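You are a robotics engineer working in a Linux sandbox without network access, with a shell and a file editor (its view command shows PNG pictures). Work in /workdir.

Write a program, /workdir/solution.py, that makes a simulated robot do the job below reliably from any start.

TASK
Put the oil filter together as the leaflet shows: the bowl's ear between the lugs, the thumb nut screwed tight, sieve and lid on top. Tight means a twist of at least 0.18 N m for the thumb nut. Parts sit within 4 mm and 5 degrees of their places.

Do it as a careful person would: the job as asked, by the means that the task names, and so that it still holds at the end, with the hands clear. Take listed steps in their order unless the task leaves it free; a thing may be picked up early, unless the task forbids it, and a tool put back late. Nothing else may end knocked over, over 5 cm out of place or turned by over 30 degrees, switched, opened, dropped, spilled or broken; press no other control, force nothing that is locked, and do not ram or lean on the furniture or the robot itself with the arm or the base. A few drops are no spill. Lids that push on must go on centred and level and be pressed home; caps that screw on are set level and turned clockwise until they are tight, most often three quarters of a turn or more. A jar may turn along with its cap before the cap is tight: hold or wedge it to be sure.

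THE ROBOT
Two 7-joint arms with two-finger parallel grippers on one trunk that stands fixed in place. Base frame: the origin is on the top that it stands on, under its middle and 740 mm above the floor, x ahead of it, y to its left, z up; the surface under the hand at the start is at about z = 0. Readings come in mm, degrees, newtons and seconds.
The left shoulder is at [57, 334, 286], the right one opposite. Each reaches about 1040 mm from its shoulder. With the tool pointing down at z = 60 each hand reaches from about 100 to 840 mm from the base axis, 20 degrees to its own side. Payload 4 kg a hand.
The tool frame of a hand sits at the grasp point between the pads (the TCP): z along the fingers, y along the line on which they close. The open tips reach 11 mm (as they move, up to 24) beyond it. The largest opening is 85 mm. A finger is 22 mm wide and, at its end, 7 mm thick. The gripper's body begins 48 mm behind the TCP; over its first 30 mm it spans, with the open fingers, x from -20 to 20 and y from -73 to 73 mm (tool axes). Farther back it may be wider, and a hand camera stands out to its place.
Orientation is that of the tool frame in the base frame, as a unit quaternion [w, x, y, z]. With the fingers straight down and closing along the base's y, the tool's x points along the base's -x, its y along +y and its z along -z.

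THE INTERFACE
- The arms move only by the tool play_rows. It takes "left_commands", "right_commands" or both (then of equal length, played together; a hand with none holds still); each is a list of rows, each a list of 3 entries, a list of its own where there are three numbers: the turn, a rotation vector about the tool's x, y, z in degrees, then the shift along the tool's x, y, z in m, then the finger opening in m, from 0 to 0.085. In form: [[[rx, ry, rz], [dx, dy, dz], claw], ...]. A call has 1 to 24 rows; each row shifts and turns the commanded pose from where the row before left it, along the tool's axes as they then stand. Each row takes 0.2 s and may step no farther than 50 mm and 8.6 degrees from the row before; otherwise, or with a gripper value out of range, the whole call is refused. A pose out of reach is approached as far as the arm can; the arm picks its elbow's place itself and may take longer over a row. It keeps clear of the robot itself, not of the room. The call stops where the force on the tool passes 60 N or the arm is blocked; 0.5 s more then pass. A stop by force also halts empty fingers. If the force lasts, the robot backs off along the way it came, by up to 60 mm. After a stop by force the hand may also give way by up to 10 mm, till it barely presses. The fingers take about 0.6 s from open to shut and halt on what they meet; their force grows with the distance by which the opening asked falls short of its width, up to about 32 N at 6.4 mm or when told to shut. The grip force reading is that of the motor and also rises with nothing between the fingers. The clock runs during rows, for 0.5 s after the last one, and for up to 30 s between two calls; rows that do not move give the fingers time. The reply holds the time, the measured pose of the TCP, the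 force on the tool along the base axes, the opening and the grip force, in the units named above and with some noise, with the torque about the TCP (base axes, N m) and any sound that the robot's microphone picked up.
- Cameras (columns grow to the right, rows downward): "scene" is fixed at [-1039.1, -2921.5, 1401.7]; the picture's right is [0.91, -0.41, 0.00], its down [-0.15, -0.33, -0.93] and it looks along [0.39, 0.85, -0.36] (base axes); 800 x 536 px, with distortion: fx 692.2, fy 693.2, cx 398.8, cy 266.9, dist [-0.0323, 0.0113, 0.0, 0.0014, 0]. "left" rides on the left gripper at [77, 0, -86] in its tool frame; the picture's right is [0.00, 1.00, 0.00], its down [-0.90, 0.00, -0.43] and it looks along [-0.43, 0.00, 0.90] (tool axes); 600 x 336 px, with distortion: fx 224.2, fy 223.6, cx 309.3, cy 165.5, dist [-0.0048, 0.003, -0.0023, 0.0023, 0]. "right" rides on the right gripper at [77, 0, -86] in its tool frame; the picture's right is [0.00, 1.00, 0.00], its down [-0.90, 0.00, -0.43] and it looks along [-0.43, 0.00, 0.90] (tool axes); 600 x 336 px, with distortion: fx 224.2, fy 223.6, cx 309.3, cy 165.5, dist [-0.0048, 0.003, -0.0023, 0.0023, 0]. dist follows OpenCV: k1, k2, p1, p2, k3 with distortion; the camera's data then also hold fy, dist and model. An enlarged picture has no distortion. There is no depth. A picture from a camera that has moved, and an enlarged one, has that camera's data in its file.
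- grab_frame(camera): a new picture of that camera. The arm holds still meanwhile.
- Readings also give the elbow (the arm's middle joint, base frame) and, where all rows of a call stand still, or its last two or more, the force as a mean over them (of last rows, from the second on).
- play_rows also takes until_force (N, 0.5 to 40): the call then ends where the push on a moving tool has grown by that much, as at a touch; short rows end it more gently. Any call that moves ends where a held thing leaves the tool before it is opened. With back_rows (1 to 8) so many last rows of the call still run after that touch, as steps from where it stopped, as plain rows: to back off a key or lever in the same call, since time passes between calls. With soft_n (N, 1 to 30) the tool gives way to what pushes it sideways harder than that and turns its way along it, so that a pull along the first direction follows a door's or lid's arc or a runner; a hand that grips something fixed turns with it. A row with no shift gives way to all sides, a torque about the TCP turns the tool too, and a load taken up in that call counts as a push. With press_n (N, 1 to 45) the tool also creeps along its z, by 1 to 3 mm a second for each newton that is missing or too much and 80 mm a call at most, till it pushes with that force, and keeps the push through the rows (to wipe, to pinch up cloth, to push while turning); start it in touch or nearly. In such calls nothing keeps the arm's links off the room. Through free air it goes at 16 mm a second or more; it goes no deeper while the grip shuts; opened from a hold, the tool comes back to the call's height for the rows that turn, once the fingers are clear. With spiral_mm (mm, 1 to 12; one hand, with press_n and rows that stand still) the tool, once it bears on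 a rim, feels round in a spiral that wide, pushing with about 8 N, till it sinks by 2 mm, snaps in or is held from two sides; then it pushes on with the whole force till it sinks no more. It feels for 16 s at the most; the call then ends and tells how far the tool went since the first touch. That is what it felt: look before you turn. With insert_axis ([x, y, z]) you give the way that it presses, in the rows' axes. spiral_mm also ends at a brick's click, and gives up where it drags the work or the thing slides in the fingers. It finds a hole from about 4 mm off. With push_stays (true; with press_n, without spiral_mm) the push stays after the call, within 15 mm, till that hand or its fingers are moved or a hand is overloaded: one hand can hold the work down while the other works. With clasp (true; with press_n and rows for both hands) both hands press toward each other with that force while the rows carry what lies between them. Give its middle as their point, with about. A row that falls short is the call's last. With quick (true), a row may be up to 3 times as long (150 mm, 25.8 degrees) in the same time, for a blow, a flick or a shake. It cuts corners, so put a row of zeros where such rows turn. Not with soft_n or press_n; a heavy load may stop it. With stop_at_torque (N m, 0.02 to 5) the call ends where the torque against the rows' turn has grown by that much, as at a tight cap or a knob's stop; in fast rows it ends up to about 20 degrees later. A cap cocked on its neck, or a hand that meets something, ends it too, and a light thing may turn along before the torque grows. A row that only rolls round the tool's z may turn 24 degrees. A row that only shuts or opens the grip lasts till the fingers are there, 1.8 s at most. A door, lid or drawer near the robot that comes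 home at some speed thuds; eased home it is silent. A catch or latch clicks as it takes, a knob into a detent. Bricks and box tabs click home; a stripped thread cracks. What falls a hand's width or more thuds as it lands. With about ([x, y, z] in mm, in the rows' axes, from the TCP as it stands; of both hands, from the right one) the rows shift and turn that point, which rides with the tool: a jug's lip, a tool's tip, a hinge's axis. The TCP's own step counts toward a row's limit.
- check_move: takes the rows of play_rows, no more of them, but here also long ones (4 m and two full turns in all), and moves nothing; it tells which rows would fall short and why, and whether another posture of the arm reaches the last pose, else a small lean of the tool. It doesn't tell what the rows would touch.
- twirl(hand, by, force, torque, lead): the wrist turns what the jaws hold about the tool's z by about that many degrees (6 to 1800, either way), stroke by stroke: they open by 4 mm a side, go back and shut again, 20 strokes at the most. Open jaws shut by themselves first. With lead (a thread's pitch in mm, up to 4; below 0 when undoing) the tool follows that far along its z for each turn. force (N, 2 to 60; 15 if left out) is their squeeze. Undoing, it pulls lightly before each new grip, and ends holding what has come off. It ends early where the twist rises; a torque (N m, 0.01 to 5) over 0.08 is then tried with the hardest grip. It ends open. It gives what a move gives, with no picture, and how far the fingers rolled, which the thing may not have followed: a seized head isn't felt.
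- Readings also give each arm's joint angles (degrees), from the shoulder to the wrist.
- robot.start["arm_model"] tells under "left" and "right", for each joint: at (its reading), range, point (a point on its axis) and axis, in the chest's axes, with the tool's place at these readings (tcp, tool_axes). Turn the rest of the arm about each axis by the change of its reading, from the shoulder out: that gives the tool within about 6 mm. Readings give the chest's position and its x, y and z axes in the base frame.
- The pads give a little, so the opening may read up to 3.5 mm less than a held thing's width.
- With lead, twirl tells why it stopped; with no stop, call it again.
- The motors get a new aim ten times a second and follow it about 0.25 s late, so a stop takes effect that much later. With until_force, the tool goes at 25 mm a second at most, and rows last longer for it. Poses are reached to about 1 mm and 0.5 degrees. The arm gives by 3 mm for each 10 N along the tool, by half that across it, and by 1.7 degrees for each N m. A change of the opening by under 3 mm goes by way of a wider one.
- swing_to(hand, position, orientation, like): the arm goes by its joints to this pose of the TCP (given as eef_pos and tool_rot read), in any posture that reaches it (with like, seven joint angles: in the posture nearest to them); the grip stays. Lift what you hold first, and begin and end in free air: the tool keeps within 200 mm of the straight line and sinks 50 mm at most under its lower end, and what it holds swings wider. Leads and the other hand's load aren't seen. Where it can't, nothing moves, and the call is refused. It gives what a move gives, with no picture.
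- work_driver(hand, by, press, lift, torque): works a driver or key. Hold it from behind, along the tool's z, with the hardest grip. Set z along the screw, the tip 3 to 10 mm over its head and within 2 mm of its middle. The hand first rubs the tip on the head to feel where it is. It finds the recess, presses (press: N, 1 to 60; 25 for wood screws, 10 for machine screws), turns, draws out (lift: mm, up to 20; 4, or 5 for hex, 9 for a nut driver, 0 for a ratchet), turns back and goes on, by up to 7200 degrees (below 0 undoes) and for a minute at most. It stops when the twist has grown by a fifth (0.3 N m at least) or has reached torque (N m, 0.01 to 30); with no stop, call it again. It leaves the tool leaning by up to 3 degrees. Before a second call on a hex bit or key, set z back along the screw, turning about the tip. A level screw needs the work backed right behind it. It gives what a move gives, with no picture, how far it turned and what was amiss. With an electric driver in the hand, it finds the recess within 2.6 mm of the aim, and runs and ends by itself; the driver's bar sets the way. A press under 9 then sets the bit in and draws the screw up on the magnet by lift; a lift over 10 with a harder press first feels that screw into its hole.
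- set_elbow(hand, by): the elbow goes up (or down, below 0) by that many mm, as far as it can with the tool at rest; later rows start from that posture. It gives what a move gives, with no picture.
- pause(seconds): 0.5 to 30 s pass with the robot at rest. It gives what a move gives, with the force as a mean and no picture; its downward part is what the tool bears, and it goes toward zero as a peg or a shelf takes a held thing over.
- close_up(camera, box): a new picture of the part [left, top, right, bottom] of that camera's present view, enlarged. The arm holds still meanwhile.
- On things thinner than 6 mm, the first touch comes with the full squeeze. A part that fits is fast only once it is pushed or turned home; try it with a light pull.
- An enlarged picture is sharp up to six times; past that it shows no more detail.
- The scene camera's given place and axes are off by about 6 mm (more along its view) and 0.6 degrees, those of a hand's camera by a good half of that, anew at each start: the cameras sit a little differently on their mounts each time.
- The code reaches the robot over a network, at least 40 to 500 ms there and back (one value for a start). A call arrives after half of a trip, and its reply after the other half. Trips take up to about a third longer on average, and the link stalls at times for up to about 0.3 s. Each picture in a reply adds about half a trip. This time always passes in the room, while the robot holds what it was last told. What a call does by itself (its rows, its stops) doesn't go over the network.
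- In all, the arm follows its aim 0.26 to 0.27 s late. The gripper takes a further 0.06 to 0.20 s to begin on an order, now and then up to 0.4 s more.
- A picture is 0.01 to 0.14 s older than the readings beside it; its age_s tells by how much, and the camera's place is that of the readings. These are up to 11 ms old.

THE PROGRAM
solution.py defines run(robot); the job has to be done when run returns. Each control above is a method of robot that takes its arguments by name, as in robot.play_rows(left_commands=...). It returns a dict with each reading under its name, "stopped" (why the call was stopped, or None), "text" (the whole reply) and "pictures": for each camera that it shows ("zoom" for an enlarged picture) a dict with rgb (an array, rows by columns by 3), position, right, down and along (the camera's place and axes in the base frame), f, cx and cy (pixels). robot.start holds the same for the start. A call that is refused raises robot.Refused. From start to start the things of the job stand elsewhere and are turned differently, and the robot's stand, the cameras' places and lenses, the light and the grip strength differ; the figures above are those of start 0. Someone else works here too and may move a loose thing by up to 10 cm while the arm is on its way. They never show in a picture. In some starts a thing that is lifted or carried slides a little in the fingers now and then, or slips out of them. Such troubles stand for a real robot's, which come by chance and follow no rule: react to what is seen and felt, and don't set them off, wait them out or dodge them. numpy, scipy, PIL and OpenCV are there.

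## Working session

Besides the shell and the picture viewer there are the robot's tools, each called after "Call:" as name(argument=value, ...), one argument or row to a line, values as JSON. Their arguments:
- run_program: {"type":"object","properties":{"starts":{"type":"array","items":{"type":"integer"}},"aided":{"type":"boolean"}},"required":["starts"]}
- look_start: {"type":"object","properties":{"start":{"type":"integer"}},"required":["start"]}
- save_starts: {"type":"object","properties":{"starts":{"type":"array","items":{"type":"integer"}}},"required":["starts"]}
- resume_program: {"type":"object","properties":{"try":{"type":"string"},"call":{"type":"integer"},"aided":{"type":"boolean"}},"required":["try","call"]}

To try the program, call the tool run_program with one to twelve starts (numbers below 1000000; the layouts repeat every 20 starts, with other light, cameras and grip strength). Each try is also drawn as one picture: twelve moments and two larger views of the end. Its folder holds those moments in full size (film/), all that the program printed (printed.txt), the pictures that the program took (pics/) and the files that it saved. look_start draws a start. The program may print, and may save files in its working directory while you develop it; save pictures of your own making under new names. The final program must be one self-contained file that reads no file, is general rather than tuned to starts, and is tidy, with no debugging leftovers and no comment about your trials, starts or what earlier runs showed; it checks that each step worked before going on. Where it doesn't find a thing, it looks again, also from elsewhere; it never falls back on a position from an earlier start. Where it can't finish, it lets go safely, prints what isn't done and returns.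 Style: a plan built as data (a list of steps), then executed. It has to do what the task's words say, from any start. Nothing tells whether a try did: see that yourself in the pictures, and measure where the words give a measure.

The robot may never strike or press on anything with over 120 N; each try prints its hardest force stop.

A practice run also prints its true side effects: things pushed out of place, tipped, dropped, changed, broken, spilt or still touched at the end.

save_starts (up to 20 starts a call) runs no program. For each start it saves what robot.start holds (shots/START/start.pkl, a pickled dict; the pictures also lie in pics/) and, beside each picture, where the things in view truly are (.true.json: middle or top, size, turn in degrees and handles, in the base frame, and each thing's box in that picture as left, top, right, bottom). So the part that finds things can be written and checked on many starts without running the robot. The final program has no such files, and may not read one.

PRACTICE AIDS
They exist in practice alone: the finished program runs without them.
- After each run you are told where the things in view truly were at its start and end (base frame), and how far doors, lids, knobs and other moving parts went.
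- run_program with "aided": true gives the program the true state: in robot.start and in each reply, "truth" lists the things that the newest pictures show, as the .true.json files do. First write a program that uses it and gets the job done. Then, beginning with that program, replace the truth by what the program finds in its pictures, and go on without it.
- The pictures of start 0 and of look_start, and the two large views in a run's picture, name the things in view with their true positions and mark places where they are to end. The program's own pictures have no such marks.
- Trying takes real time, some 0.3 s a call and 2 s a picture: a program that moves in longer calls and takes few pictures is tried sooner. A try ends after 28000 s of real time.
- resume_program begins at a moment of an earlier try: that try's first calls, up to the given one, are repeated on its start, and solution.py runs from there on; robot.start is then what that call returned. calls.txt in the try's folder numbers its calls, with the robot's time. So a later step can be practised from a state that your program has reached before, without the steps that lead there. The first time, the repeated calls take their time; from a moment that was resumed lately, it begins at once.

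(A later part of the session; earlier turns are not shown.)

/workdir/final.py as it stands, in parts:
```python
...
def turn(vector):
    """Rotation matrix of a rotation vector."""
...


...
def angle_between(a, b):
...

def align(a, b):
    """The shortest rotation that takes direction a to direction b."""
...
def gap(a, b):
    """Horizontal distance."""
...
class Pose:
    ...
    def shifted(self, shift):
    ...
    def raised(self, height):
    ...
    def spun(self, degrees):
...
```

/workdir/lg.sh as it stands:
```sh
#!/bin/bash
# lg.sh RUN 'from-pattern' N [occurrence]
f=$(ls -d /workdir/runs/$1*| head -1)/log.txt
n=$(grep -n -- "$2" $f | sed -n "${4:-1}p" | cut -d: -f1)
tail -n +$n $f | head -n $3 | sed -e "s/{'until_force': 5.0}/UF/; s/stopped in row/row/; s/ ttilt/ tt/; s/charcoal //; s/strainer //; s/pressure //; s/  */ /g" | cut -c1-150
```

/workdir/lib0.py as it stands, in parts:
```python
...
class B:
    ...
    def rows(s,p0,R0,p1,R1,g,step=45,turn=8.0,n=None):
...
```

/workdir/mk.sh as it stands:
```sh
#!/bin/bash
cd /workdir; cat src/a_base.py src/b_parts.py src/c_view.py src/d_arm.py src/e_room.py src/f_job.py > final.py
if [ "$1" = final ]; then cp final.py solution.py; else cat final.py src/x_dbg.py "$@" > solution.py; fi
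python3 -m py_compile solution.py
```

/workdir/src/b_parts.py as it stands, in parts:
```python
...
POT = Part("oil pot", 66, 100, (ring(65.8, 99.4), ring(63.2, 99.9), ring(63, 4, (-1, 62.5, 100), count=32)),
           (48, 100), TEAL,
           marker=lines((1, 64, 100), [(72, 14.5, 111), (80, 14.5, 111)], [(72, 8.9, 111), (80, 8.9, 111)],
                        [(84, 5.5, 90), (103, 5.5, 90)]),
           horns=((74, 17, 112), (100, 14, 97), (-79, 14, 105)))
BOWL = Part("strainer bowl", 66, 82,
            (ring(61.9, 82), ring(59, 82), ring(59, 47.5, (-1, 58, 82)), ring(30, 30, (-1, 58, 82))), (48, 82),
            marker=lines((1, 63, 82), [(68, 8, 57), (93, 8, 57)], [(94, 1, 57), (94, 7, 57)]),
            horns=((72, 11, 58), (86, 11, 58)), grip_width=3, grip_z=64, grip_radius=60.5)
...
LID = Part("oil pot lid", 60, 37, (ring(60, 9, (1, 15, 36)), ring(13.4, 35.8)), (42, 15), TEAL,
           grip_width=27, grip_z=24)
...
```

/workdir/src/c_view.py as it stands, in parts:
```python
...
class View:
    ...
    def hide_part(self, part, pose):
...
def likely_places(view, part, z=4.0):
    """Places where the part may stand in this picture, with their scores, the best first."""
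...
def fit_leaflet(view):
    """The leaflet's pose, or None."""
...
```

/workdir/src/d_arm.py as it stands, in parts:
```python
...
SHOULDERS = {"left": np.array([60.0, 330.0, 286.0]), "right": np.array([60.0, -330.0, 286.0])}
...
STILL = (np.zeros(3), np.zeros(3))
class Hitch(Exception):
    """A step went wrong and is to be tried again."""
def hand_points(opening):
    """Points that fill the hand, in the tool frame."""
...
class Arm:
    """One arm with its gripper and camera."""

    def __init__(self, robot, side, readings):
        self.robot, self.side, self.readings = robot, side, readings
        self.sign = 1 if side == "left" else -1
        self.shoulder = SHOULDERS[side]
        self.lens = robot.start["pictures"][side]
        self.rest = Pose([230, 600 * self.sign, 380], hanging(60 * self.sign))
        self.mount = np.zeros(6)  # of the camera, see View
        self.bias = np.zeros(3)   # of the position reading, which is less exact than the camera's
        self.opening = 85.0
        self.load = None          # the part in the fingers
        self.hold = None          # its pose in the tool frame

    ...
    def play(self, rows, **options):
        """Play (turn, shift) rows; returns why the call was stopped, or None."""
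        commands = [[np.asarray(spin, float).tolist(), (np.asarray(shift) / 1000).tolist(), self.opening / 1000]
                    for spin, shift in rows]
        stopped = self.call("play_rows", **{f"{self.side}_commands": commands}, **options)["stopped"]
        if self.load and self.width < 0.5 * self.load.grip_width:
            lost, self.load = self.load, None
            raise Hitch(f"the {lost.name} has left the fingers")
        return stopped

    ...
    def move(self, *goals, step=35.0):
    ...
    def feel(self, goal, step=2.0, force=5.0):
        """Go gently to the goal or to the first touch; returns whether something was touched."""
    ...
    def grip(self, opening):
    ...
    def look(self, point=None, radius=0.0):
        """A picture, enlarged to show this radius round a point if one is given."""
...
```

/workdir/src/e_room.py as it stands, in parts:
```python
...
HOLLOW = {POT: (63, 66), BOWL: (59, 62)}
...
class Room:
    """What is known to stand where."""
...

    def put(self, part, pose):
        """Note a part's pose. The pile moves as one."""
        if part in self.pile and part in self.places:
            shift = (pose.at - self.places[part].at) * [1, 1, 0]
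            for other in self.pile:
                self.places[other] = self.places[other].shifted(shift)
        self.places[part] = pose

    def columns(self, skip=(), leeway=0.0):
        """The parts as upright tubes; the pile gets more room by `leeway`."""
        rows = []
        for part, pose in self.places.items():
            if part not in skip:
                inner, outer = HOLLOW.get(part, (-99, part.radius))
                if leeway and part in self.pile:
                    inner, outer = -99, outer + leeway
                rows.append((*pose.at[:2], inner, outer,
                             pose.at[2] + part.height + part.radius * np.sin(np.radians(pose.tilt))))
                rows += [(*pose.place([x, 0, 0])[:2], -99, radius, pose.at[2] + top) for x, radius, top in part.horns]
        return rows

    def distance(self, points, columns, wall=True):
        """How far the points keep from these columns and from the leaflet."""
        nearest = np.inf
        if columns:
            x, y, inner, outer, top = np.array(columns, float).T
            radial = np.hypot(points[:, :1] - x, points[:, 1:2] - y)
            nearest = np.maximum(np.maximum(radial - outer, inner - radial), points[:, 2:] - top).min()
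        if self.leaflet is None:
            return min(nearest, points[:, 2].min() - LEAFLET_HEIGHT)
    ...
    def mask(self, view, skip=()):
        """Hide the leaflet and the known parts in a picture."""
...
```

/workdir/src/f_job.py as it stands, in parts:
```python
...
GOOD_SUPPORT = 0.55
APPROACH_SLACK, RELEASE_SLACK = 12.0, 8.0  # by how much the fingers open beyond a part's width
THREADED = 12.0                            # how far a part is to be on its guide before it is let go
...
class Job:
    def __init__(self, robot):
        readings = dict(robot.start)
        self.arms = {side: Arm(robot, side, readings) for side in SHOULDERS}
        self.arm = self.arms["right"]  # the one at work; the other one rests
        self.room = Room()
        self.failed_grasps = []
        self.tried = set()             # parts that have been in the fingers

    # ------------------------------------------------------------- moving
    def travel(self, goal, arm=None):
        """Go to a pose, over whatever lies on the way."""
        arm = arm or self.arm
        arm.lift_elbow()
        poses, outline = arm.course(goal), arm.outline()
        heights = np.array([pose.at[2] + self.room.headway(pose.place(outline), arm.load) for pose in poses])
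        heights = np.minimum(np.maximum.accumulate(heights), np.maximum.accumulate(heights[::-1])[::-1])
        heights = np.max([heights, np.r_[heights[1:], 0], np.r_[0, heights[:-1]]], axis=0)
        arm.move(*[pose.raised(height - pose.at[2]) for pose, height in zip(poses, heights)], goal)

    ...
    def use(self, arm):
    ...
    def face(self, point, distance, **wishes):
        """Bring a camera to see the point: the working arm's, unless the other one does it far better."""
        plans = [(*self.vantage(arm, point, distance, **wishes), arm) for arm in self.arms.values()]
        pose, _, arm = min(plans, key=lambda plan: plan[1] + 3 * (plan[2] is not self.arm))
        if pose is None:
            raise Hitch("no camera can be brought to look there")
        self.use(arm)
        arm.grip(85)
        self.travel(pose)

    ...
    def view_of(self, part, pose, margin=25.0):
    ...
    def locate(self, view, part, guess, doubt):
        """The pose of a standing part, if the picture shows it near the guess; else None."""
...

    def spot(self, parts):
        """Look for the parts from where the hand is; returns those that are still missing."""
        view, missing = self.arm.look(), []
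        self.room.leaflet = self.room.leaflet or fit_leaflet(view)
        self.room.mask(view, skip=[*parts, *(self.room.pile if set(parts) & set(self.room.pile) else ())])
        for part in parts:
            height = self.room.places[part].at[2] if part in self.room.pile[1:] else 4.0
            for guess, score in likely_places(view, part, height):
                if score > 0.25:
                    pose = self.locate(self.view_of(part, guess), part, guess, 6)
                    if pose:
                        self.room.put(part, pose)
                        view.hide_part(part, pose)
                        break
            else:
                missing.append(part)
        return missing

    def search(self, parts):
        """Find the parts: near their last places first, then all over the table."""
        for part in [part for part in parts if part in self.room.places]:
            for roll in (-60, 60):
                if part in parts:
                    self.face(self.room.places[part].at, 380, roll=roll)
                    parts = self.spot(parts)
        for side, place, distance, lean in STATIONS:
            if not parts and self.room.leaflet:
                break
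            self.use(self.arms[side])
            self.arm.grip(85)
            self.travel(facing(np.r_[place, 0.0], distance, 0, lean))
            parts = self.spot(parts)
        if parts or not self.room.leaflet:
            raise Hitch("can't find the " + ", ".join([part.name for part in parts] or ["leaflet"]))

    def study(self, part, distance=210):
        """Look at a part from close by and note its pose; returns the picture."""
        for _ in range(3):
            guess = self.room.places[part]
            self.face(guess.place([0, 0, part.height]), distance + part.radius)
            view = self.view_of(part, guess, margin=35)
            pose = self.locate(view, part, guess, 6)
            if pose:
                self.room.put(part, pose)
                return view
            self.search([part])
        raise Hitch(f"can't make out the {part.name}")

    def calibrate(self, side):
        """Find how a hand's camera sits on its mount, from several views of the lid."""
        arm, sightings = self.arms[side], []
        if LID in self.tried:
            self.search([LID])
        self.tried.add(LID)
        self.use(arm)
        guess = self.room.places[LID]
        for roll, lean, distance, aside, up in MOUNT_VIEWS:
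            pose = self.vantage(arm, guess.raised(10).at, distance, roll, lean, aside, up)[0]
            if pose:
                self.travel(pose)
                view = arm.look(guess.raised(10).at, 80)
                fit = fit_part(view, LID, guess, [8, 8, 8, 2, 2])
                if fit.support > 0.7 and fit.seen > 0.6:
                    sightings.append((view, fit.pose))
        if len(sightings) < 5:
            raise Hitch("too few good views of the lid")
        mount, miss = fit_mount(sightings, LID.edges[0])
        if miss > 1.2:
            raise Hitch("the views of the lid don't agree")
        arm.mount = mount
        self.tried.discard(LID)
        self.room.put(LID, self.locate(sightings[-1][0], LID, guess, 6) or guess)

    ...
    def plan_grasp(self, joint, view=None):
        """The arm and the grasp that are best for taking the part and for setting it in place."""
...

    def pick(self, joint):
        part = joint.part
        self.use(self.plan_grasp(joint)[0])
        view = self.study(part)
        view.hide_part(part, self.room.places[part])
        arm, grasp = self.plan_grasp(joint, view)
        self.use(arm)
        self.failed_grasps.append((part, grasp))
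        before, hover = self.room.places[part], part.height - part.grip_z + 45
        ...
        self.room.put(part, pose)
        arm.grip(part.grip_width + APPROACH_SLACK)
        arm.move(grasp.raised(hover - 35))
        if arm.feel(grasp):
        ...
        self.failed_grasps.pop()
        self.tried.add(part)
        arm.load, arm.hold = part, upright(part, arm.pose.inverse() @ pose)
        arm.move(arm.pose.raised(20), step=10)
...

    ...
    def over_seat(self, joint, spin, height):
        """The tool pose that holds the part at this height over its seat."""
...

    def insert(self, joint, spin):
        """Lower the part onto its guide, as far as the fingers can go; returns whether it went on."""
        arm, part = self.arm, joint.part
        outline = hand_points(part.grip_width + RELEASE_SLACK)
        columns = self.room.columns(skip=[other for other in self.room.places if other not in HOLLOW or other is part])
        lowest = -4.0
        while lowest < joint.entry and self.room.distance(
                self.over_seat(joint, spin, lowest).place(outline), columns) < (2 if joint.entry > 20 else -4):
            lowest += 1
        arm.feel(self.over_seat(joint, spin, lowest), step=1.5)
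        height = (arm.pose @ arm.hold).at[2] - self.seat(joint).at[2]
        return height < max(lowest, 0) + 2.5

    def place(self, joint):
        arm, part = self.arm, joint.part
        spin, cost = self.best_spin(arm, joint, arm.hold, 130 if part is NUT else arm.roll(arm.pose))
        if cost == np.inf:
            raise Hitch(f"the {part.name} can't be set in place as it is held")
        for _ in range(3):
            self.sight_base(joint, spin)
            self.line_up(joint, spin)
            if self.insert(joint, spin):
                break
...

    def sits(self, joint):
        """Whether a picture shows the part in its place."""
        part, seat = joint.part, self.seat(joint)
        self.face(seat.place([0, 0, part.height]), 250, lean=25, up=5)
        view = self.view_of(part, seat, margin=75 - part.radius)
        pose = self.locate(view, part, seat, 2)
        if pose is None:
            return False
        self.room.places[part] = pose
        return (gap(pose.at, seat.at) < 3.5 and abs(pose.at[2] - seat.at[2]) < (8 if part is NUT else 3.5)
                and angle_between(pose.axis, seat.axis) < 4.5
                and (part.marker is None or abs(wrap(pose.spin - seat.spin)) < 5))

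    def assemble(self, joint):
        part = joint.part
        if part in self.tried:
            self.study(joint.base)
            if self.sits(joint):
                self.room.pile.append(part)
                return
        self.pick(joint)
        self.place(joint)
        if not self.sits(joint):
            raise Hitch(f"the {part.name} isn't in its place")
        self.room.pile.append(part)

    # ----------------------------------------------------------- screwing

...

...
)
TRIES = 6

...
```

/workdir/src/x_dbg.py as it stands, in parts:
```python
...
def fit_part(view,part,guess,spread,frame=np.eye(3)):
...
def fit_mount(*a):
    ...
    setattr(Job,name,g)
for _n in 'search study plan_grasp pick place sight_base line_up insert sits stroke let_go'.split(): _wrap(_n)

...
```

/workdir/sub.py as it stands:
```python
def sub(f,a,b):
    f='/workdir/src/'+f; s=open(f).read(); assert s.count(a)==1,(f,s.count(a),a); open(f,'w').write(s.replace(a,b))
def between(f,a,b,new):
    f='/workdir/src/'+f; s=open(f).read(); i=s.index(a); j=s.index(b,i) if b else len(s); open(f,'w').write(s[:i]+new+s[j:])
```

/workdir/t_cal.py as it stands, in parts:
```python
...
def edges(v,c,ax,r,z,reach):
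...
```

View /workdir/v/a.png

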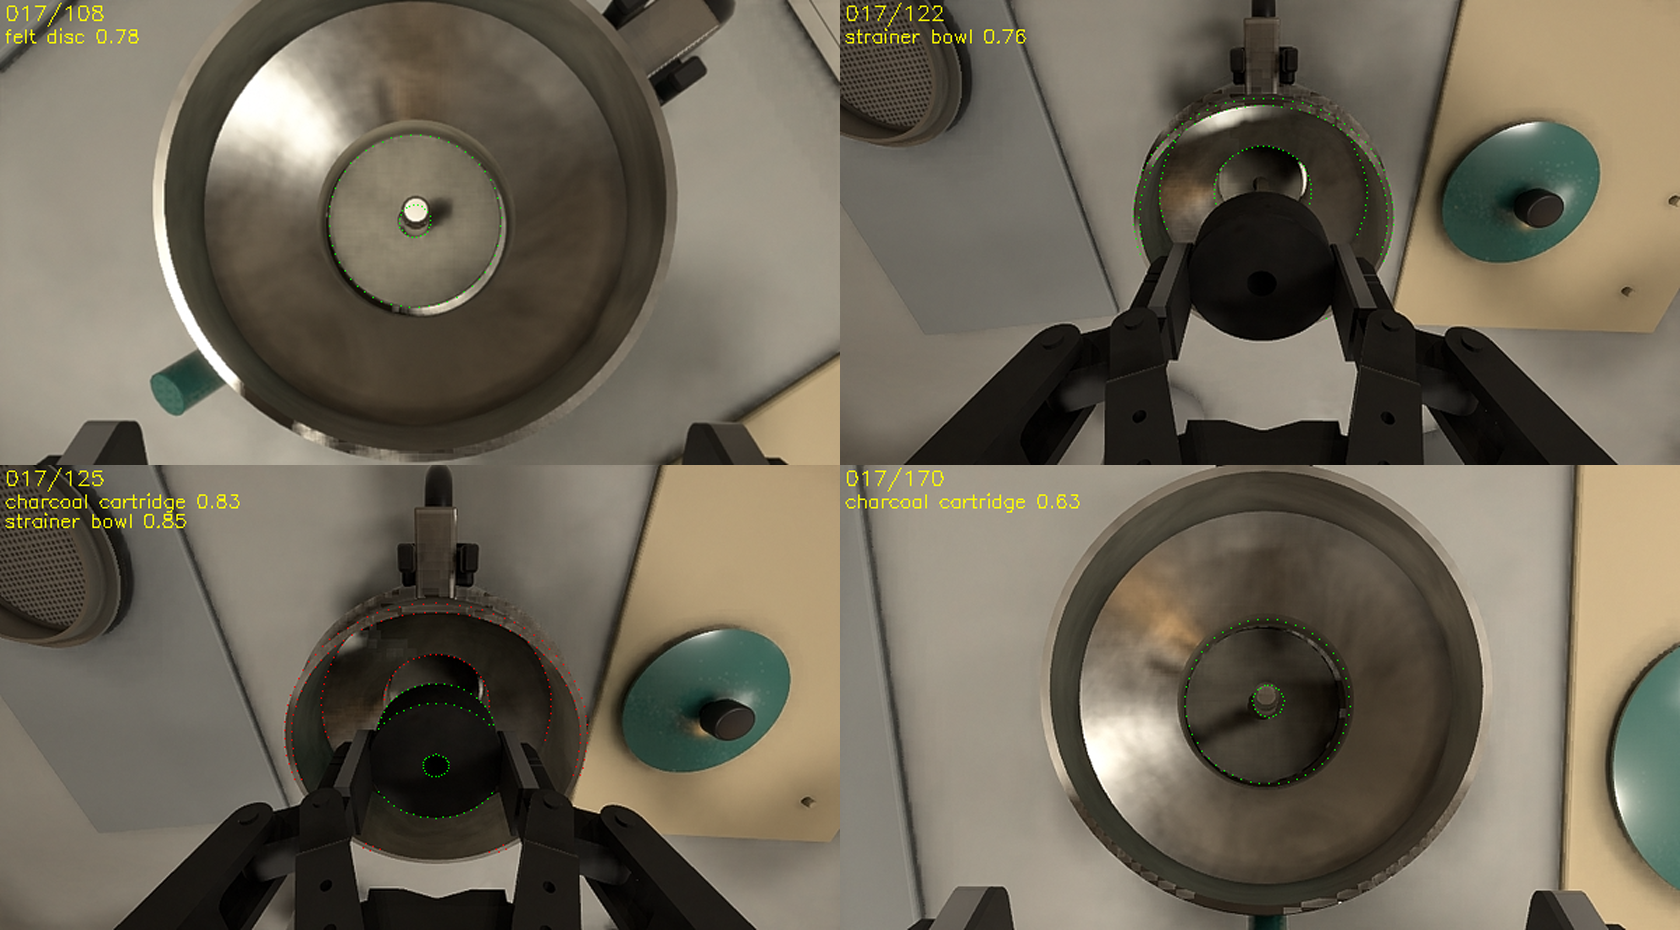

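```bash
cd /workdir && grep -n "12[78]" runs/017*/calls.txt | head -4; grep -h "left the fingers" runs/*/log.txt runs/*/printed.txt 2>/dev/null | head; cat > /tmp/ed.py <<'E'
from sub import *
between('f_job.py','    def pick(self, joint):','        arm.grip(part.grip_width + APPROACH_SLACK)\n        arm.move(grasp.raised(hover - 35))','''    def hover(self, joint):
        """Bring a hand over the part and look once more; returns the grasp."""
        part = joint.part
        self.use(min(self.arms.values(), key=lambda arm: gap(arm.shoulder, self.room.places[part].at)
                     + 100 * (arm is not self.arm)))
        view = self.study(part)
        view.hide_part(part, self.room.places[part])
        for _ in range(3):
            arm, grasp = self.plan_grasp(joint, view)
            before = self.room.places[part]
            self.use(arm)
            arm.grip(85)
            self.travel(grasp.raised(part.height - part.grip_z + 45))
            pose = self.locate(self.view_of(part, before), part, before, 2)
            if pose is None or gap(pose.at, before.at) > 6:
                raise Hitch(f"the {part.name} is no longer where it was")
            self.room.put(part, pose)
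            if angle_between(pose.axis, before.axis) < 6:
                break
        return Pose(pose.at, align(before.axis, pose.axis)) @ grasp.shifted(-before.at)

    def pick(self, joint):
        grasp = self.hover(joint)
        arm, part, pose = self.arm, joint.part, self.room.places[joint.part]
        self.failed_grasps.append((part, grasp))
''')
sub('f_job.py','arm.move(grasp.raised(hover - 35))','arm.move(grasp.raised(part.height - part.grip_z + 10))')
sub('f_job.py','''        self.tried.add(part)
        arm.load''','''        arm.load''')
sub('f_job.py','''        self.tried = set()             # parts that have been in the fingers
''','')
sub('f_job.py','''        if LID in self.tried:
            self.search([LID])
        self.tried.add(LID)
        self.use(arm)
''','''        self.use(arm)
''')
sub('f_job.py','''        if len(sightings) < 5:
            raise Hitch("too few good views of the lid")
        mount, miss = fit_mount(sightings, LID.edges[0])
        if miss > 1.2:
            raise Hitch("the views of the lid don't agree")
        arm.mount = mount
        self.tried.discard(LID)
''','''        mount, miss = fit_mount(sightings, LID.edges[0]) if len(sightings) >= 5 else (None, np.inf)
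        if miss > 1.2:
            self.search([LID])
            raise Hitch("the views of the lid don't agree")
        arm.mount = mount
''')
between('f_job.py','    def insert(self, joint, spin):','    def place(self, joint):','''    def insert(self, joint, spin):
        """Lower the part onto its guide, as far as the fingers can go; returns whether it went on."""
        arm, part = self.arm, joint.part
        lowest = -4.0
        if joint.entry > 20:
            outline, bowl = hand_points(part.grip_width + RELEASE_SLACK), self.room.column(BOWL)
            lowest = joint.entry - THREADED
            while lowest > -4 and self.room.distance(self.over_seat(joint, spin, lowest - 1).place(outline), [bowl]) > 2:
                lowest -= 1

        def is_on():
            return (arm.pose @ arm.hold).at[2] - self.seat(joint).at[2] < max(lowest, 0) + 2.5

        arm.feel(self.over_seat(joint, spin, lowest), step=1.5)
        if not is_on() and part is not BOWL:
            arm.play([STILL] * 3, press_n=8, spiral_mm=3.5)
            sunk = self.over_seat(joint, spin, lowest).at[2] - arm.pose.at[2]
            if sunk > 1:
                arm.move(arm.pose.raised(sunk))
        return is_on()

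''')
between('f_job.py','    def sits(self, joint):','    # ----------------------------------------------------------- screwing','''    def sits(self, joint):
        """Whether the part is seen in its place. If it isn't, the room notes where it may be."""
        part = joint.part
        if part.radius > 40:
            self.study(part)
            pose = self.room.places[part]
            return abs(pose.at[2] - self.seat(joint).at[2]) < 3 and pose.tilt < 2.5
        for roll in (None, -70, 70):
            view = self.study(BOWL, distance=170, roll=roll, lean=0, up=10)
            seat = self.seat(joint)
            fit = fit_part(view, part, seat, [0.8, 0.8, 1.5, 0.5, 0.5])
            if fit.support > GOOD_SUPPORT and gap(fit.pose.at, seat.at) < 2.5:
                self.room.places[part] = seat
                return True
        return False

    def assemble(self, joint):
        part = joint.part
        if not (gap(self.room.places[part].at, self.seat(joint).at) < 70 and self.sits(joint)):
            self.pick(joint)
            self.place(joint)
            if not self.sits(joint):
                raise Hitch(f"the {part.name} isn't in its place")
        self.room.add_to_pile(part)

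''')
sub('f_job.py','''    def study(self, part, distance=210):''','''    def study(self, part, distance=210, **wishes):''')
sub('f_job.py','''distance + part.radius)
''','''distance + part.radius, **wishes)
''')
between('f_job.py','    def spot(self, parts):','    def search(self, parts):','''    def spot(self, parts):
        """Look for the parts from where the hand is; returns those that are still missing."""
        view, missing = self.arm.look(), []
        self.room.leaflet = self.room.leaflet or fit_leaflet(view)
        aloft = {part: pose.at[2] for part, pose in self.room.places.items() if part in parts and pose.at[2] > 25}
        self.room.mask(view, skip=[*parts, *(self.room.pile if aloft else ())])
        for part in parts:
            heights = {aloft[part]} if part in self.room.pile[1:] else {aloft.get(part, 4.0), 4.0}
            guesses = [guess for height in heights for guess in likely_places(view, part, height)]
            for guess, score in sorted(guesses, key=lambda guess: -guess[1]):
                pose = score > 0.25 and self.locate(self.view_of(part, guess), part, guess, 6)
                if pose:
                    self.room.put(part, pose)
                    view.hide_part(part, pose)
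                    break
            else:
                missing.append(part)
        return missing

''')
sub('f_job.py','''            self.arms = {''','''            self.arms = {''') if False else None
sub('f_job.py','''        self.arms = {side: Arm(robot, side, readings) for side in SHOULDERS}
        self.arm = self.arms["right"]  # the one at work; the other one rests
        self.room = Room()
''','''        self.room = Room()
        self.arms = {side: Arm(robot, side, readings, self.room) for side in SHOULDERS}
        self.arm = self.arms["right"]  # the one at work; the other one rests
''')
sub('d_arm.py','''    def __init__(self, robot, side, readings):
        self.robot, self.side, self.readings = robot, side, readings''','''    def __init__(self, robot, side, readings, room):
        self.robot, self.side, self.readings, self.room = robot, side, readings, room''')
sub('d_arm.py','''            lost, self.load = self.load, None
''','''            lost, self.load = self.load, None
            self.room.note_fall(lost, self.pose @ self.hold)
''')
between('e_room.py','    def put(self, part, pose):','    def columns(self','''    def put(self, part, pose):
        """Note a part's pose. The pile moves as one."""
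        if part in self.pile and part in self.places:
            before = self.places[part]
            spin = pose.spin - before.spin if part.marker is not None else 0
            for other in self.pile:
                self.places[other] = self.places[other].shifted((pose.at - before.at) * [1, 1, 0]).spun(spin)
        self.places[part] = pose

    def add_to_pile(self, part):
        self.pile.append(part)
        if part.radius > 40:
            for other in self.pile:
                self.places[other] = Pose([*self.places[part].at[:2], self.places[other].at[2]], self.places[other].axes)

    def note_fall(self, part, pose):
        """A part that left the fingers at this pose is taken to lie straight below."""
        top = max(self.places[other].at[2] + other.height for other in self.pile)
        on_pile = part.radius > 40 and gap(pose.at, self.places[POT].at) < 30
        self.places[part] = Pose([*pose.at[:2], top - (56 if part is BOWL else 8) if on_pile else 4.0],
                                 turn([0, 0, pose.spin]))

    def column(self, part):
        """A part as an upright tube: x, y, inner radius, outer radius, top."""
        pose = self.places[part]
        return (*pose.at[:2], *HOLLOW.get(part, (-99, part.radius)),
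                pose.at[2] + part.height + part.radius * np.sin(np.radians(pose.tilt)))

''')
between('e_room.py','                inner, outer = HOLLOW.get(part, (-99, part.radius))','                rows += [(*pose.place','''                x, y, inner, outer, top = self.column(part)
                rows.append((x, y, -99, outer + leeway, top) if leeway and part in self.pile else (x, y, inner, outer, top))
''')
sub('e_room.py','"""The parts as upright tubes; the pile gets more room by `leeway`."""','"""All parts as tubes; the pile gets more room by `leeway`."""')
sub('f_job.py','TRIES = 6','TRIES = 8')
sub('x_dbg.py',"'search study plan_grasp pick","'search study hover plan_grasp pick")
E
python3 /tmp/ed.py && ./mk.sh && echo ok
```

```text
53:53 127.9 s play_rows
127:127 281.8 s play_rows
128:128 283.4 s play_rows
ok
```

Call:
run_program(
  starts=[40,41,42,43,44,45],
  aided=true,
)

```text
start 40: the program ran to its end; ended at 554 s after 262 calls; force stops 0; side effects: none; picture: runs/018_start40/film.png
truly, at the start (base frame, mm): oil pot middle [373.0, 264.0, 56.0], turned 169.0 degrees; strainer bowl middle [288.0, 480.0, 49.0], turned 31.0 degrees; felt disc middle [244.0, -224.0, 4.0], turned -48.0 degrees; charcoal cartridge middle [154.0, 59.0, 11.0], turned -141.0 degrees; pressure plate middle [467.0, 36.0, 15.0], turned 74.0 degrees; crumb sieve middle [442.0, 470.0, 21.0], turned -91.0 degrees; oil pot lid middle [345.0, 24.0, 27.0], turned -90.0 degrees; thumb nut middle [508.0, -118.0, 17.0], turned -70.0 degrees; oil filter leaflet middle [630.0, 234.0, 133.0], turned -90.0 degrees; grey prep board middle [354.0, 471.0, 4.0], turned -91.0 degrees; beige prep board middle [365.0, -31.0, 7.0], turned -90.0 degrees
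truly, at the end (base frame, mm): oil pot middle [373.0, 264.0, 56.0], turned 169.0 degrees; strainer bowl middle [370.0, 264.0, 85.0], turned 170.0 degrees; felt disc middle [384.0, 261.0, 52.0], turned 95.0 degrees; charcoal cartridge middle [383.0, 262.0, 67.0], turned -78.0 degrees; pressure plate middle [384.0, 261.0, 84.0], turned 101.0 degrees; crumb sieve middle [442.0, 470.0, 21.0], turned -91.0 degrees; oil pot lid middle [345.0, 24.0, 27.0], turned -90.0 degrees; thumb nut middle [360.0, 284.0, 92.0], turned -57.0 degrees; grey prep board middle [354.0, 471.0, 4.0], turned -91.0 degrees
[446] screw the thumb nut tight: can't see the nut on its stud
[460] screw the thumb nut tight: can't see the nut on its stud
[472] screw the thumb nut tight: can't see the nut on its stud
[486] screw the thumb nut tight: can't see the nut on its stud
[499] screw the thumb nut tight: can't see the nut on its stud
[513] screw the thumb nut tight: can't see the nut on its stud
[527] screw the thumb nut tight: can't see the nut on its stud
[540] screw the thumb nut tight: can't see the nut on its stud
[554] Not done: screw the thumb nut tight; set the sieve on the bowl; put the lid on; take the hands clear

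start 41: the program ran to its end; ended at 1088 s after 417 calls; force stops 0; side effects: none; picture: runs/018_start41/film.png
truly, at the start (base frame, mm): oil pot middle [374.0, 230.0, 56.0], turned 2.0 degrees; strainer bowl middle [278.0, 485.0, 49.0], turned 42.0 degrees; felt disc middle [189.0, -111.0, 9.0], turned -123.0 degrees; charcoal cartridge middle [434.0, -233.0, 11.0], turned -123.0 degrees; pressure plate middle [312.0, -219.0, 7.0], turned 85.0 degrees; crumb sieve middle [432.0, 504.0, 21.0], turned -80.0 degrees; oil pot lid middle [345.0, 24.0, 27.0], turned -90.0 degrees; thumb nut middle [514.0, -34.0, 17.0], turned -116.0 degrees; oil filter leaflet middle [630.0, 234.0, 133.0], turned -90.0 degrees; beige prep board middle [365.0, -31.0, 7.0], turned -90.0 degrees; grey prep board middle [345.0, 489.0, 4.0], turned -80.0 degrees
truly, at the end (base frame, mm): oil pot middle [371.0, 231.0, 56.0], turned 2.0 degrees; strainer bowl middle [374.0, 219.0, 94.0], turned -3.0 degrees; felt disc middle [364.0, 210.0, 62.0], turned -62.0 degrees; charcoal cartridge middle [334.0, 134.0, 11.0], turned 121.0 degrees; pressure plate middle [312.0, -219.0, 7.0], turned 85.0 degrees; crumb sieve middle [432.0, 504.0, 21.0], turned -80.0 degrees; oil pot lid middle [345.0, 24.0, 27.0], turned -90.0 degrees; thumb nut middle [514.0, -34.0, 17.0], turned -116.0 degrees; grey prep board middle [345.0, 489.0, 4.0], turned -80.0 degrees
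[203] set the bowl in the pot, its ear between the lugs: the strainer bowl has left the fingers
[330] put the felt disc on the stud: the felt disc has left the fingers
[512] put the cartridge on the stud: the right hand was held up: it fell short
[534] put the cartridge on the stud: the charcoal cartridge is no longer where it was
[608] put the cartridge on the stud: the charcoal cartridge doesn't sit right in the fingers
[651] put the cartridge on the stud: the charcoal cartridge has left the fingers
[752] put the cartridge on the stud: can't find the strainer bowl
[859] put the cartridge on the stud: can't find the strainer bowl
[973] put the cartridge on the stud: can't find the strainer bowl
[1080] put the cartridge on the stud: can't find the strainer bowl
[1088] Not done: put the cartridge on the stud; put the pressure plate on the stud; start the thumb nut on the stud; screw the thumb nut tight; set the sieve on the bowl; put the lid on; take the hands clear

start 42: the program ran to its end; ended at 543 s after 250 calls; force stops 0; side effects: none; picture: runs/018_start42/film.png
truly, at the start (base frame, mm): oil pot middle [252.0, 265.0, 56.0], turned -169.0 degrees; strainer bowl middle [272.0, 524.0, 49.0], turned 26.0 degrees; felt disc middle [193.0, 8.0, 10.0], turned 47.0 degrees; charcoal cartridge middle [256.0, -150.0, 19.0], turned 116.0 degrees; pressure plate middle [602.0, -122.0, 7.0], turned -154.0 degrees; crumb sieve middle [425.0, 501.0, 21.0], turned -96.0 degrees; oil pot lid middle [345.0, 24.0, 27.0], turned -90.0 degrees; thumb nut middle [501.0, -22.0, 17.0], turned 152.0 degrees; beige prep board middle [365.0, -31.0, 7.0], turned -90.0 degrees; oil filter leaflet middle [630.0, 234.0, 133.0], turned -90.0 degrees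; grey prep board middle [338.0, 510.0, 4.0], turned -96.0 degrees
truly, at the end (base frame, mm): oil pot middle [254.0, 264.0, 56.0], turned -170.0 degrees; strainer bowl middle [253.0, 263.0, 85.0], turned -170.0 degrees; felt disc middle [265.0, 266.0, 52.0], turned 106.0 degrees; charcoal cartridge middle [266.0, 265.0, 67.0], turned -153.0 degrees; pressure plate middle [267.0, 265.0, 84.0], turned -87.0 degrees; crumb sieve middle [425.0, 501.0, 21.0], turned -96.0 degrees; oil pot lid middle [345.0, 24.0, 27.0], turned -90.0 degrees; thumb nut middle [234.0, 285.0, 91.0], turned 17.0 degrees; grey prep board middle [338.0, 510.0, 4.0], turned -96.0 degrees
[432] screw the thumb nut tight: can't see the nut on its stud
[448] screw the thumb nut tight: can't see the nut on its stud
[461] screw the thumb nut tight: can't see the nut on its stud
[474] screw the thumb nut tight: can't see the nut on its stud
[487] screw the thumb nut tight: can't see the nut on its stud
[500] screw the thumb nut tight: can't see the nut on its stud
[514] screw the thumb nut tight: can't see the nut on its stud
[528] screw the thumb nut tight: can't see the nut on its stud
[543] Not done: screw the thumb nut tight; set the sieve on the bowl; put the lid on; take the hands clear

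start 43: the program crashed; ended at 690 s after 264 calls; force stops 0; side effects: none; picture: runs/018_start43/film.png
truly, at the start (base frame, mm): oil pot middle [401.0, 135.0, 56.0], turned -131.0 degrees; strainer bowl middle [253.0, 415.0, 49.0], turned 96.0 degrees; felt disc middle [233.0, -236.0, 12.0], turned -48.0 degrees; charcoal cartridge middle [478.0, -312.0, 11.0], turned -134.0 degrees; pressure plate middle [446.0, -179.0, 15.0], turned -177.0 degrees; crumb sieve middle [430.0, 398.0, 21.0], turned -94.0 degrees; oil pot lid middle [345.0, -76.0, 27.0], turned -90.0 degrees; thumb nut middle [516.0, -156.0, 17.0], turned 162.0 degrees; oil filter leaflet middle [633.0, 147.0, 133.0], turned -90.0 degrees; beige prep board middle [365.0, -131.0, 7.0], turned -90.0 degrees; grey prep board middle [342.0, 405.0, 4.0], turned -94.0 degrees
truly, at the end (base frame, mm): oil pot middle [403.0, 133.0, 56.0], turned -133.0 degrees; strainer bowl middle [402.0, 132.0, 85.0], turned -134.0 degrees; felt disc middle [412.0, 143.0, 52.0], turned -7.0 degrees; charcoal cartridge middle [411.0, 142.0, 67.0], turned 11.0 degrees; pressure plate middle [412.0, 142.0, 84.0], turned -153.0 degrees; crumb sieve middle [430.0, 398.0, 21.0], turned -94.0 degrees; oil pot lid middle [345.0, -76.0, 27.0], turned -90.0 degrees; thumb nut middle [412.0, 141.0, 106.0], turned 136.0 degrees; oil filter leaflet middle [633.0, 147.0, 133.0], turned -90.0 degrees; grey prep board middle [342.0, 405.0, 4.0], turned -94.0 degrees; beige prep board middle [365.0, -131.0, 7.0], turned -90.0 degrees
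[372] put the cartridge on the stud: the right hand was held up: it fell short
[450] put the cartridge on the stud: the right hand was held up: it fell short
Traceback (most recent call last):
  File "solution.py", line 1309, in run
    action(job, *arguments)
    ~~~~~~^^^^^^^^^^^^^^^^^
  File "solution.py", line 1247, in tighten
    self.room.put(BOWL, bowl)
    ~~~~~~~~~~~~~^^^^^^^^^^^^
  File "solution.py", line 725, in put
    spin = pose.spin - before.spin if part.marker is not None else 0
           ^^^^^^^^^
AttributeError: 'NoneType' object has no attribute 'spin'

start 44: the program crashed; ended at 555 s after 256 calls; force stops 0; side effects: none; picture: runs/018_start44/film.png
truly, at the start (base frame, mm): oil pot middle [332.0, 263.0, 56.0], turned -173.0 degrees; strainer bowl middle [289.0, 539.0, 49.0], turned 26.0 degrees; felt disc middle [228.0, 97.0, 12.0], turned -88.0 degrees; charcoal cartridge middle [270.0, -246.0, 11.0], turned 84.0 degrees; pressure plate middle [485.0, -185.0, 11.0], turned 24.0 degrees; crumb sieve middle [442.0, 515.0, 21.0], turned -96.0 degrees; oil pot lid middle [345.0, 24.0, 27.0], turned -90.0 degrees; thumb nut middle [490.0, -51.0, 17.0], turned 33.0 degrees; beige prep board middle [365.0, -31.0, 7.0], turned -90.0 degrees; oil filter leaflet middle [630.0, 234.0, 133.0], turned -90.0 degrees; grey prep board middle [354.0, 524.0, 4.0], turned -96.0 degrees
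truly, at the end (base frame, mm): oil pot middle [332.0, 263.0, 56.0], turned -173.0 degrees; strainer bowl middle [330.0, 264.0, 85.0], turned -173.0 degrees; felt disc middle [343.0, 267.0, 52.0], turned -53.0 degrees; charcoal cartridge middle [343.0, 266.0, 67.0], turned 49.0 degrees; pressure plate middle [343.0, 266.0, 84.0], turned 76.0 degrees; crumb sieve middle [442.0, 515.0, 21.0], turned -96.0 degrees; oil pot lid middle [345.0, 24.0, 27.0], turned -90.0 degrees; thumb nut middle [343.0, 266.0, 106.0], turned 33.0 degrees; grey prep board middle [354.0, 524.0, 4.0], turned -96.0 degrees; oil filter leaflet middle [630.0, 234.0, 133.0], turned -90.0 degrees; beige prep board middle [365.0, -31.0, 7.0], turned -90.0 degrees; table cooker middle [237.0, 234.0, -265.0], turned -90.0 degrees; cream prep board middle [230.0, 549.0, -156.0], turned -90.0 degrees
[480] screw the thumb nut tight: can't make out the strainer bowl
Traceback (most recent call last):
  File "solution.py", line 1309, in run
    action(job, *arguments)
    ~~~~~~^^^^^^^^^^^^^^^^^
  File "solution.py", line 1247, in tighten
    self.room.put(BOWL, bowl)
    ~~~~~~~~~~~~~^^^^^^^^^^^^
  File "solution.py", line 725, in put
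    spin = pose.spin - before.spin if part.marker is not None else 0
           ^^^^^^^^^
AttributeError: 'NoneType' object has no attribute 'spin'

start 45: the program crashed; ended at 480 s after 222 calls; force stops 0; side effects: none; picture: runs/018_start45/film.png
truly, at the start (base frame, mm): oil pot middle [345.0, 184.0, 56.0], turned -103.0 degrees; strainer bowl middle [225.0, 430.0, 49.0], turned 34.0 degrees; felt disc middle [418.0, -49.0, 12.0], turned 2.0 degrees; charcoal cartridge middle [551.0, -95.0, 11.0], turned 1.0 degrees; pressure plate middle [377.0, -270.0, 7.0], turned -178.0 degrees; crumb sieve middle [379.0, 427.0, 21.0], turned -88.0 degrees; oil pot lid middle [295.0, -26.0, 27.0], turned -90.0 degrees; thumb nut middle [447.0, -161.0, 17.0], turned -90.0 degrees; oil filter leaflet middle [580.0, 184.0, 133.0], turned -90.0 degrees; beige prep board middle [315.0, -81.0, 7.0], turned -90.0 degrees; grey prep board middle [291.0, 425.0, 4.0], turned -88.0 degrees
truly, at the end (base frame, mm): oil pot middle [344.0, 183.0, 56.0], turned -103.0 degrees; strainer bowl middle [343.0, 180.0, 85.0], turned -103.0 degrees; felt disc middle [347.0, 193.0, 52.0], turned 16.0 degrees; charcoal cartridge middle [346.0, 192.0, 67.0], turned 31.0 degrees; pressure plate middle [346.0, 193.0, 84.0], turned -143.0 degrees; crumb sieve middle [379.0, 427.0, 21.0], turned -88.0 degrees; oil pot lid middle [295.0, -26.0, 27.0], turned -90.0 degrees; thumb nut middle [346.0, 194.0, 106.0], turned -33.0 degrees; oil filter leaflet middle [580.0, 184.0, 133.0], turned -90.0 degrees; grey prep board middle [291.0, 425.0, 4.0], turned -88.0 degrees; beige prep board middle [315.0, -81.0, 7.0], turned -90.0 degrees; table cooker middle [187.0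, 184.0, -265.0], turned -90.0 degrees
[383] start the thumb nut on the stud: the thumb nut has left the fingers
Traceback (most recent call last):
  File "solution.py", line 1309, in run
    action(job, *arguments)
    ~~~~~~^^^^^^^^^^^^^^^^^
  File "solution.py", line 1247, in tighten
    self.room.put(BOWL, bowl)
    ~~~~~~~~~~~~~^^^^^^^^^^^^
  File "solution.py", line 725, in put
    spin = pose.spin - before.spin if part.marker is not None else 0
           ^^^^^^^^^
AttributeError: 'NoneType' object has no attribute 'spin'
```

```bash
cd /workdir; for s in 40 42; do echo == $s; ./lg.sh 018_start$s 'line_up thumb' 64 | grep -v "miss\|spin bowl"; done
```

```text
== 40
line_up thumb nut 
 #188 r play 1 t=400.0 [380.6 262.2 176. ] roll 123 lean 2.0 w 30.9 F [ 0.4 0.2 -0.1] T [0.04 0. 0.01] 
 #189 r play 8 UF t=402.2 [382.7 262. 137.2] roll 124 lean 2.0 w 30.9 F [ 0.5 -0.8 -0.9] T [-0.02 0. 0.01] 
 #190 r close_up
 fit thumb nut [386.72 263.21 104.76] tilt 2.3 spin -172.35 sup 0.82 seen 0.73 err [ 3.4 1.2 -4.2] tt 2 tyaw 24.0
 fit bowl [383.11 263.08 43.95] tilt 0.4 spin 169.89 sup 0.71 seen 0.53 err [-0.3 1.7 -0. ] tt 0 tyaw 170.0
 fit bowl [383.05 263.41 43.86] tilt 0.0 spin 169.89 sup 0.69 seen 0.52 err [-0.2 1.8 -0.1] tt 0 tyaw 170.0
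 #191 r play 1 t=405.4 [379. 262.6 142. ] roll 122 lean 0.7 w 30.9 F [ 0.2 -1.1 -0.3] T [0. 0.02 0.02] 
 #192 r play 1 UF t=406.3 [379.7 263.1 140.9] roll 122 lean 0.6 w 30.9 F [-0.4 0.3 0. ] T [-0.01 -0.02 -0.02] 
 #193 r close_up
 fit thumb nut [384.69 263.76 107.22] tilt 0.7 spin -173.92 sup 0.79 seen 0.74 err [ 3.6 1.8 -5.8] tt 1 tyaw 23.0
 fit bowl [383.21 262.99 43.79] tilt 0.3 spin 168.93 sup 0.76 seen 0.52 err [-0. 1.5 -0.2] tt 0 tyaw 170.0
 fit bowl [383.38 263.27 43.71] tilt 0.0 spin 168.93 sup 0.75 seen 0.53 err [ 0.1 1.6 -0.3] tt 0 tyaw 170.0
 #194 r play 1 t=409.5 [378.9 262. 142.6] roll 122 lean 0.8 w 30.9 F [0.1 0.1 0.5] T [-0.01 -0.04 0.01] 
insert thumb nut 
 #195 r play 11 UF t=412.5 [379.3 262.9 131.6] roll 122 lean 1.1 w 30.9 F [-0.3 -0.9 1. ] T [-0.04 0.01 -0.01] STOP row 11 (right hand): the force on 
 -> insert True
stroke
 #196 r play 21 {'press_n': 8, 'stop_at_torque': 0.12} t=419.6 [380.3 264.3 131.7] roll -129 lean 0.8 w 30.9 F [0.9 2.6 8.8] T [ 0.03 -0.02 0.02] 
 -> stroke False
 #197 r play 1 t=421.0 [380.3 264.1 131.7] roll -129 lean 0.8 w 39.5 F [ 0.4 0.3 -0.2] T [-0.01 -0.01 0.02] 
 #198 r play 4 t=422.4 [380.5 263.3 169.2] roll -130 lean 1.4 w 39.5 F [-0.9 -0.9 0.2] T [-0.04 0.02 0. ] 
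sits thumb nut
study bowl
 #199 r play 1 t=423.6 [379.5 263.7 169.7] roll -130 lean 1.4 w 85.5 F [ 0.1 -0.4 0. ] T [-0.02 0.01 -0.03] 
 #200 r play 6 t=425.4 [395.8 241.4 265.2] roll -118 lean 15.0 w 85.5 F [-0.9 0.1 0.3] T [0. 0. 0.03] 
 #201 r close_up
 fit bowl [383.34 262.83 44.15] tilt 0.2 spin 169.04 sup 0.82 seen 0.89 err [-0.1 1.2 0.1] tt 0 tyaw 170.0
 fit bowl [383.07 262.81 44.09] tilt 0.0 spin 169.04 sup 0.81 seen 0.89 err [-0.2 1.2 0.1] tt 0 tyaw 170.0
 fit thumb nut [382.61 260.53 96.46] tilt 0.3 spin 150.16 sup 0.46 seen 1.00 err [ 22.7 -23.5 13.5] tt 169 tyaw -57.0
study bowl
 #202 r play 14 t=431.3 [332.3 262. 260. ] roll -64 lean 14.9 w 85.5 F [-0.8 -0.2 0.2] T [ 0.03 -0.02 0.01] 
 #203 r close_up
 fit bowl [383.55 263.85 43.35] tilt 1.3 spin 169.03 sup 0.81 seen 1.00 err [ 0.3 1.3 -0.7] tt 0 tyaw 170.0
 fit bowl [383.57 262.44 43.47] tilt 0.0 spin 169.02 sup 0.73 seen 1.00 err [ 0.3 0.8 -0.5] tt 0 tyaw 170.0
 fit thumb nut [381.94 261.59 97.08] tilt 0.0 spin 178.62 sup 0.59 seen 1.00 err [ 21.9 -22.4 14.1] tt 169 tyaw -57.0
 -> sits True
study bowl
 #204 r play 4 t=435.5 [333.7 261.6 299.5] roll -64 lean 14.9 w 85.5 F [ 0.9 0.7 -0.6] T [-0.01 0. -0.02] 
 #205 r close_up
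 fit bowl [383.31 264.35 43.65] tilt 1.2 spin 169.67 sup 0.80 seen 1.00 err [ 0.1 1.8 -0.4] tt 0 tyaw 170.0
 fit bowl [383.38 262.95 43.81] tilt 0.0 spin 169.67 sup 0.74 seen 1.00 err [ 0.1 1.3 -0.2] tt 0 tyaw 170.0
 #206 r play 1 t=439.0 [333.4 261.8 299.6] roll -64 lean 14.9 w 43.5 F [-0.2 0.5 -0.1] T [ 0.02 -0.01 0. ] 
 #207 r play 24 t=444.4 [375.3 262.5 185.4] roll 99 lean 2.7 w 43.5 F [ 0.2 -0.2 0.1] T [-0.03 -0.03 0.02] 
 #208 r play 6 t=446.2 [384. 263.3 155.2] roll 135 lean 0.3 w 43.5 F [-0.5 -1.1 0.2] T [-0.01 -0.02 0.02] 
 #209 r close_up
 fit thumb nut [385.79 261.06 96.63] tilt 2.0 spin 178.05 sup 0.28 seen 1.00 err [ 25.5 -23. 13.6] tt 169 tyaw -57.0
>>> screw the thumb nut tight: can't see the nut on its stud
let_go
== 42
line_up thumb nut 
 #178 r play 1 t=387.3 [263.2 263.9 179.8] roll 119 lean 1.6 w 30.8 F [0. 0.7 0.4] T [ 0. 0. -0.02] 
 #179 r play 8 UF t=389.5 [262.6 262.9 139.8] roll 120 lean 1.5 w 30.8 F [-0.2 0.3 -0.1] T [ 0.03 -0.01 0.02] 
 #180 r close_up
 fit thumb nut [267.22 265.01 105.99] tilt 2.0 spin -167.85 sup 0.77 seen 0.73 err [ 3. 0.8 -5. ] tt 1 tyaw -4.0
 fit bowl [265.02 264.82 44.38] tilt 0.5 spin -169.56 sup 0.74 seen 0.59 err [-1.6 -0.4 0.4] tt 0 tyaw -170.0
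 fit bowl [264.38 265.02 44.53] tilt 0.0 spin -169.57 sup 0.68 seen 0.59 err [-1.9 -0.3 0.5] tt 0 tyaw -170.0
 #181 r play 1 t=392.5 [260.9 264. 143.4] roll 119 lean 1.4 w 30.8 F [-0.1 0.6 0.1] T [-0.03 0.03 -0.02] 
 #182 r play 1 UF t=393.3 [260.8 263.5 143.5] roll 119 lean 1.8 w 30.8 F [-0.8 -0.6 -0.9] T [-0.02 0.05 0.01] 
 #183 r close_up
 fit thumb nut [265.06 265.19 108.23] tilt 1.2 spin -168.00 sup 0.82 seen 0.73 err [ 3.9 0.1 -6.8] tt 2 tyaw -4.0
 fit bowl [264.98 265.08 44.24] tilt 0.6 spin -169.62 sup 0.76 seen 0.58 err [-1.8 -0.3 0.2] tt 0 tyaw -170.0
 fit bowl [264.13 265.01 44.48] tilt 0.0 spin -169.62 sup 0.66 seen 0.58 err [-2.2 -0.3 0.5] tt 0 tyaw -170.0
 #184 r play 1 t=396.9 [260.3 263.6 144.3] roll 119 lean 2.7 w 30.8 F [-0.3 0.2 -0.5] T [-0.03 0. 0.01] 
insert thumb nut 
 #185 r play 10 UF t=399.5 [259.5 264.7 132.5] roll 119 lean 2.5 w 30.8 F [-1.4 -0.8 5.2] T [-0.02 -0.03 0.01] 
 -> insert True
stroke
 #186 r play 21 {'press_n': 8, 'stop_at_torque': 0.12} t=408.5 [260.7 266.3 132.5] roll -133 lean 2.3 w 30.8 F [0.6 2.7 8.4] T [ 0.03 -0.07 -0.04] 
 -> stroke False
 #187 r play 1 t=410.1 [260.7 266.1 132.5] roll -133 lean 2.2 w 39.0 F [-0.6 -0.6 -0.4] T [ 0. -0.02 -0.05] 
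 #188 r play 3 t=411.4 [259.6 264.1 170.6] roll -133 lean 2.5 w 39.0 F [-0.4 1.1 -1.3] T [ 0. -0.02 -0.02] 
sits thumb nut
study bowl
 #189 r play 1 t=412.6 [259.7 264.1 171.1] roll -133 lean 2.6 w 84.9 F [-0.9 0.2 -0.4] T [ 0.02 0.01 -0.01] 
 #190 r play 8 t=414.8 [255.5 274.9 267.8] roll -121 lean 0.2 w 84.9 F [-0.9 0.6 1.3] T [0. 0. 0.02] 
 #191 r close_up
 fit bowl [265.4 264.62 43.31] tilt 1.1 spin -169.52 sup 0.69 seen 0.94 err [-0.1 -1. -0.7] tt 0 tyaw -170.0
 fit bowl [266.77 264.05 43.92] tilt 0.0 spin -169.53 sup 0.70 seen 0.93 err [ 0.5 -1.3 -0.1] tt 0 tyaw -170.0
 fit thumb nut [267.4 265.68 96.72] tilt 0.1 spin -179.61 sup 0.58 seen 1.00 err [ 33.4 -19.3 14.7] tt 147 tyaw 17.0
 -> sits True
study bowl
 #192 r play 17 t=421.2 [220.9 243.2 299. ] roll -49 lean 14.8 w 84.9 F [-0.2 -1. 0.2] T [0.01 0. 0. ] 
 #193 r close_up
 fit bowl [265.48 265.54 44. ] tilt 1.0 spin -171.16 sup 0.74 seen 1.00 err [-0.2 -0.2 -0. ] tt 0 tyaw -170.0
 fit bowl [266.45 264.89 44.03] tilt 0.0 spin -171.17 sup 0.69 seen 1.00 err [ 0.2 -0.5 0. ] tt 0 tyaw -170.0
 #194 r play 1 t=425.1 [221.2 243.4 298.7] roll -49 lean 14.7 w 43.5 F [ 0.2 -0.9 -0.4] T [0. 0.01 0.01] 
 #195 r play 24 t=430.6 [321.5 263.4 178. ] roll 114 lean 1.6 w 43.5 F [-0.5 -0.3 -0.2] T [-0.04 0.02 -0.03] 
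 #196 r play 6 t=432.4 [266.3 265.4 157.5] roll 135 lean 0.3 w 43.5 F [-1. -0.2 0.3] T [-0.03 0.02 -0.01] 
 #197 r close_up
 fit thumb nut [266.19 263.35 98.75] tilt 6.5 spin -179.49 sup 0.31 seen 1.00 err [ 31.4 -21. 16.7] tt 147 tyaw 17.0
>>> screw the thumb nut tight: can't see the nut on its stud
let_go
 #198 r play 2 t=434.8 [266.8 265.4 172.2] roll 135 lean 0.2 w 43.5 F [ 0.3 0.2 -0.8] T [-0.08 0.01 0.01] 
study bowl
 #199 r play 1 t=436.0 [266.7 265.5 172. ] roll 135 lean 0.2 w 85.1 F [ 0.1 -0.3 -0.8] T [-0.02 0.03 -0.02] 
 #200 r play 14 t=440.2 [307.2 237.1 298.6] roll 80 lean 14.8 w 85.1 F [ 0.9 -0.4 -0.2] T [ 0.03 0.01 -0.02] 
 #201 r close_up
```

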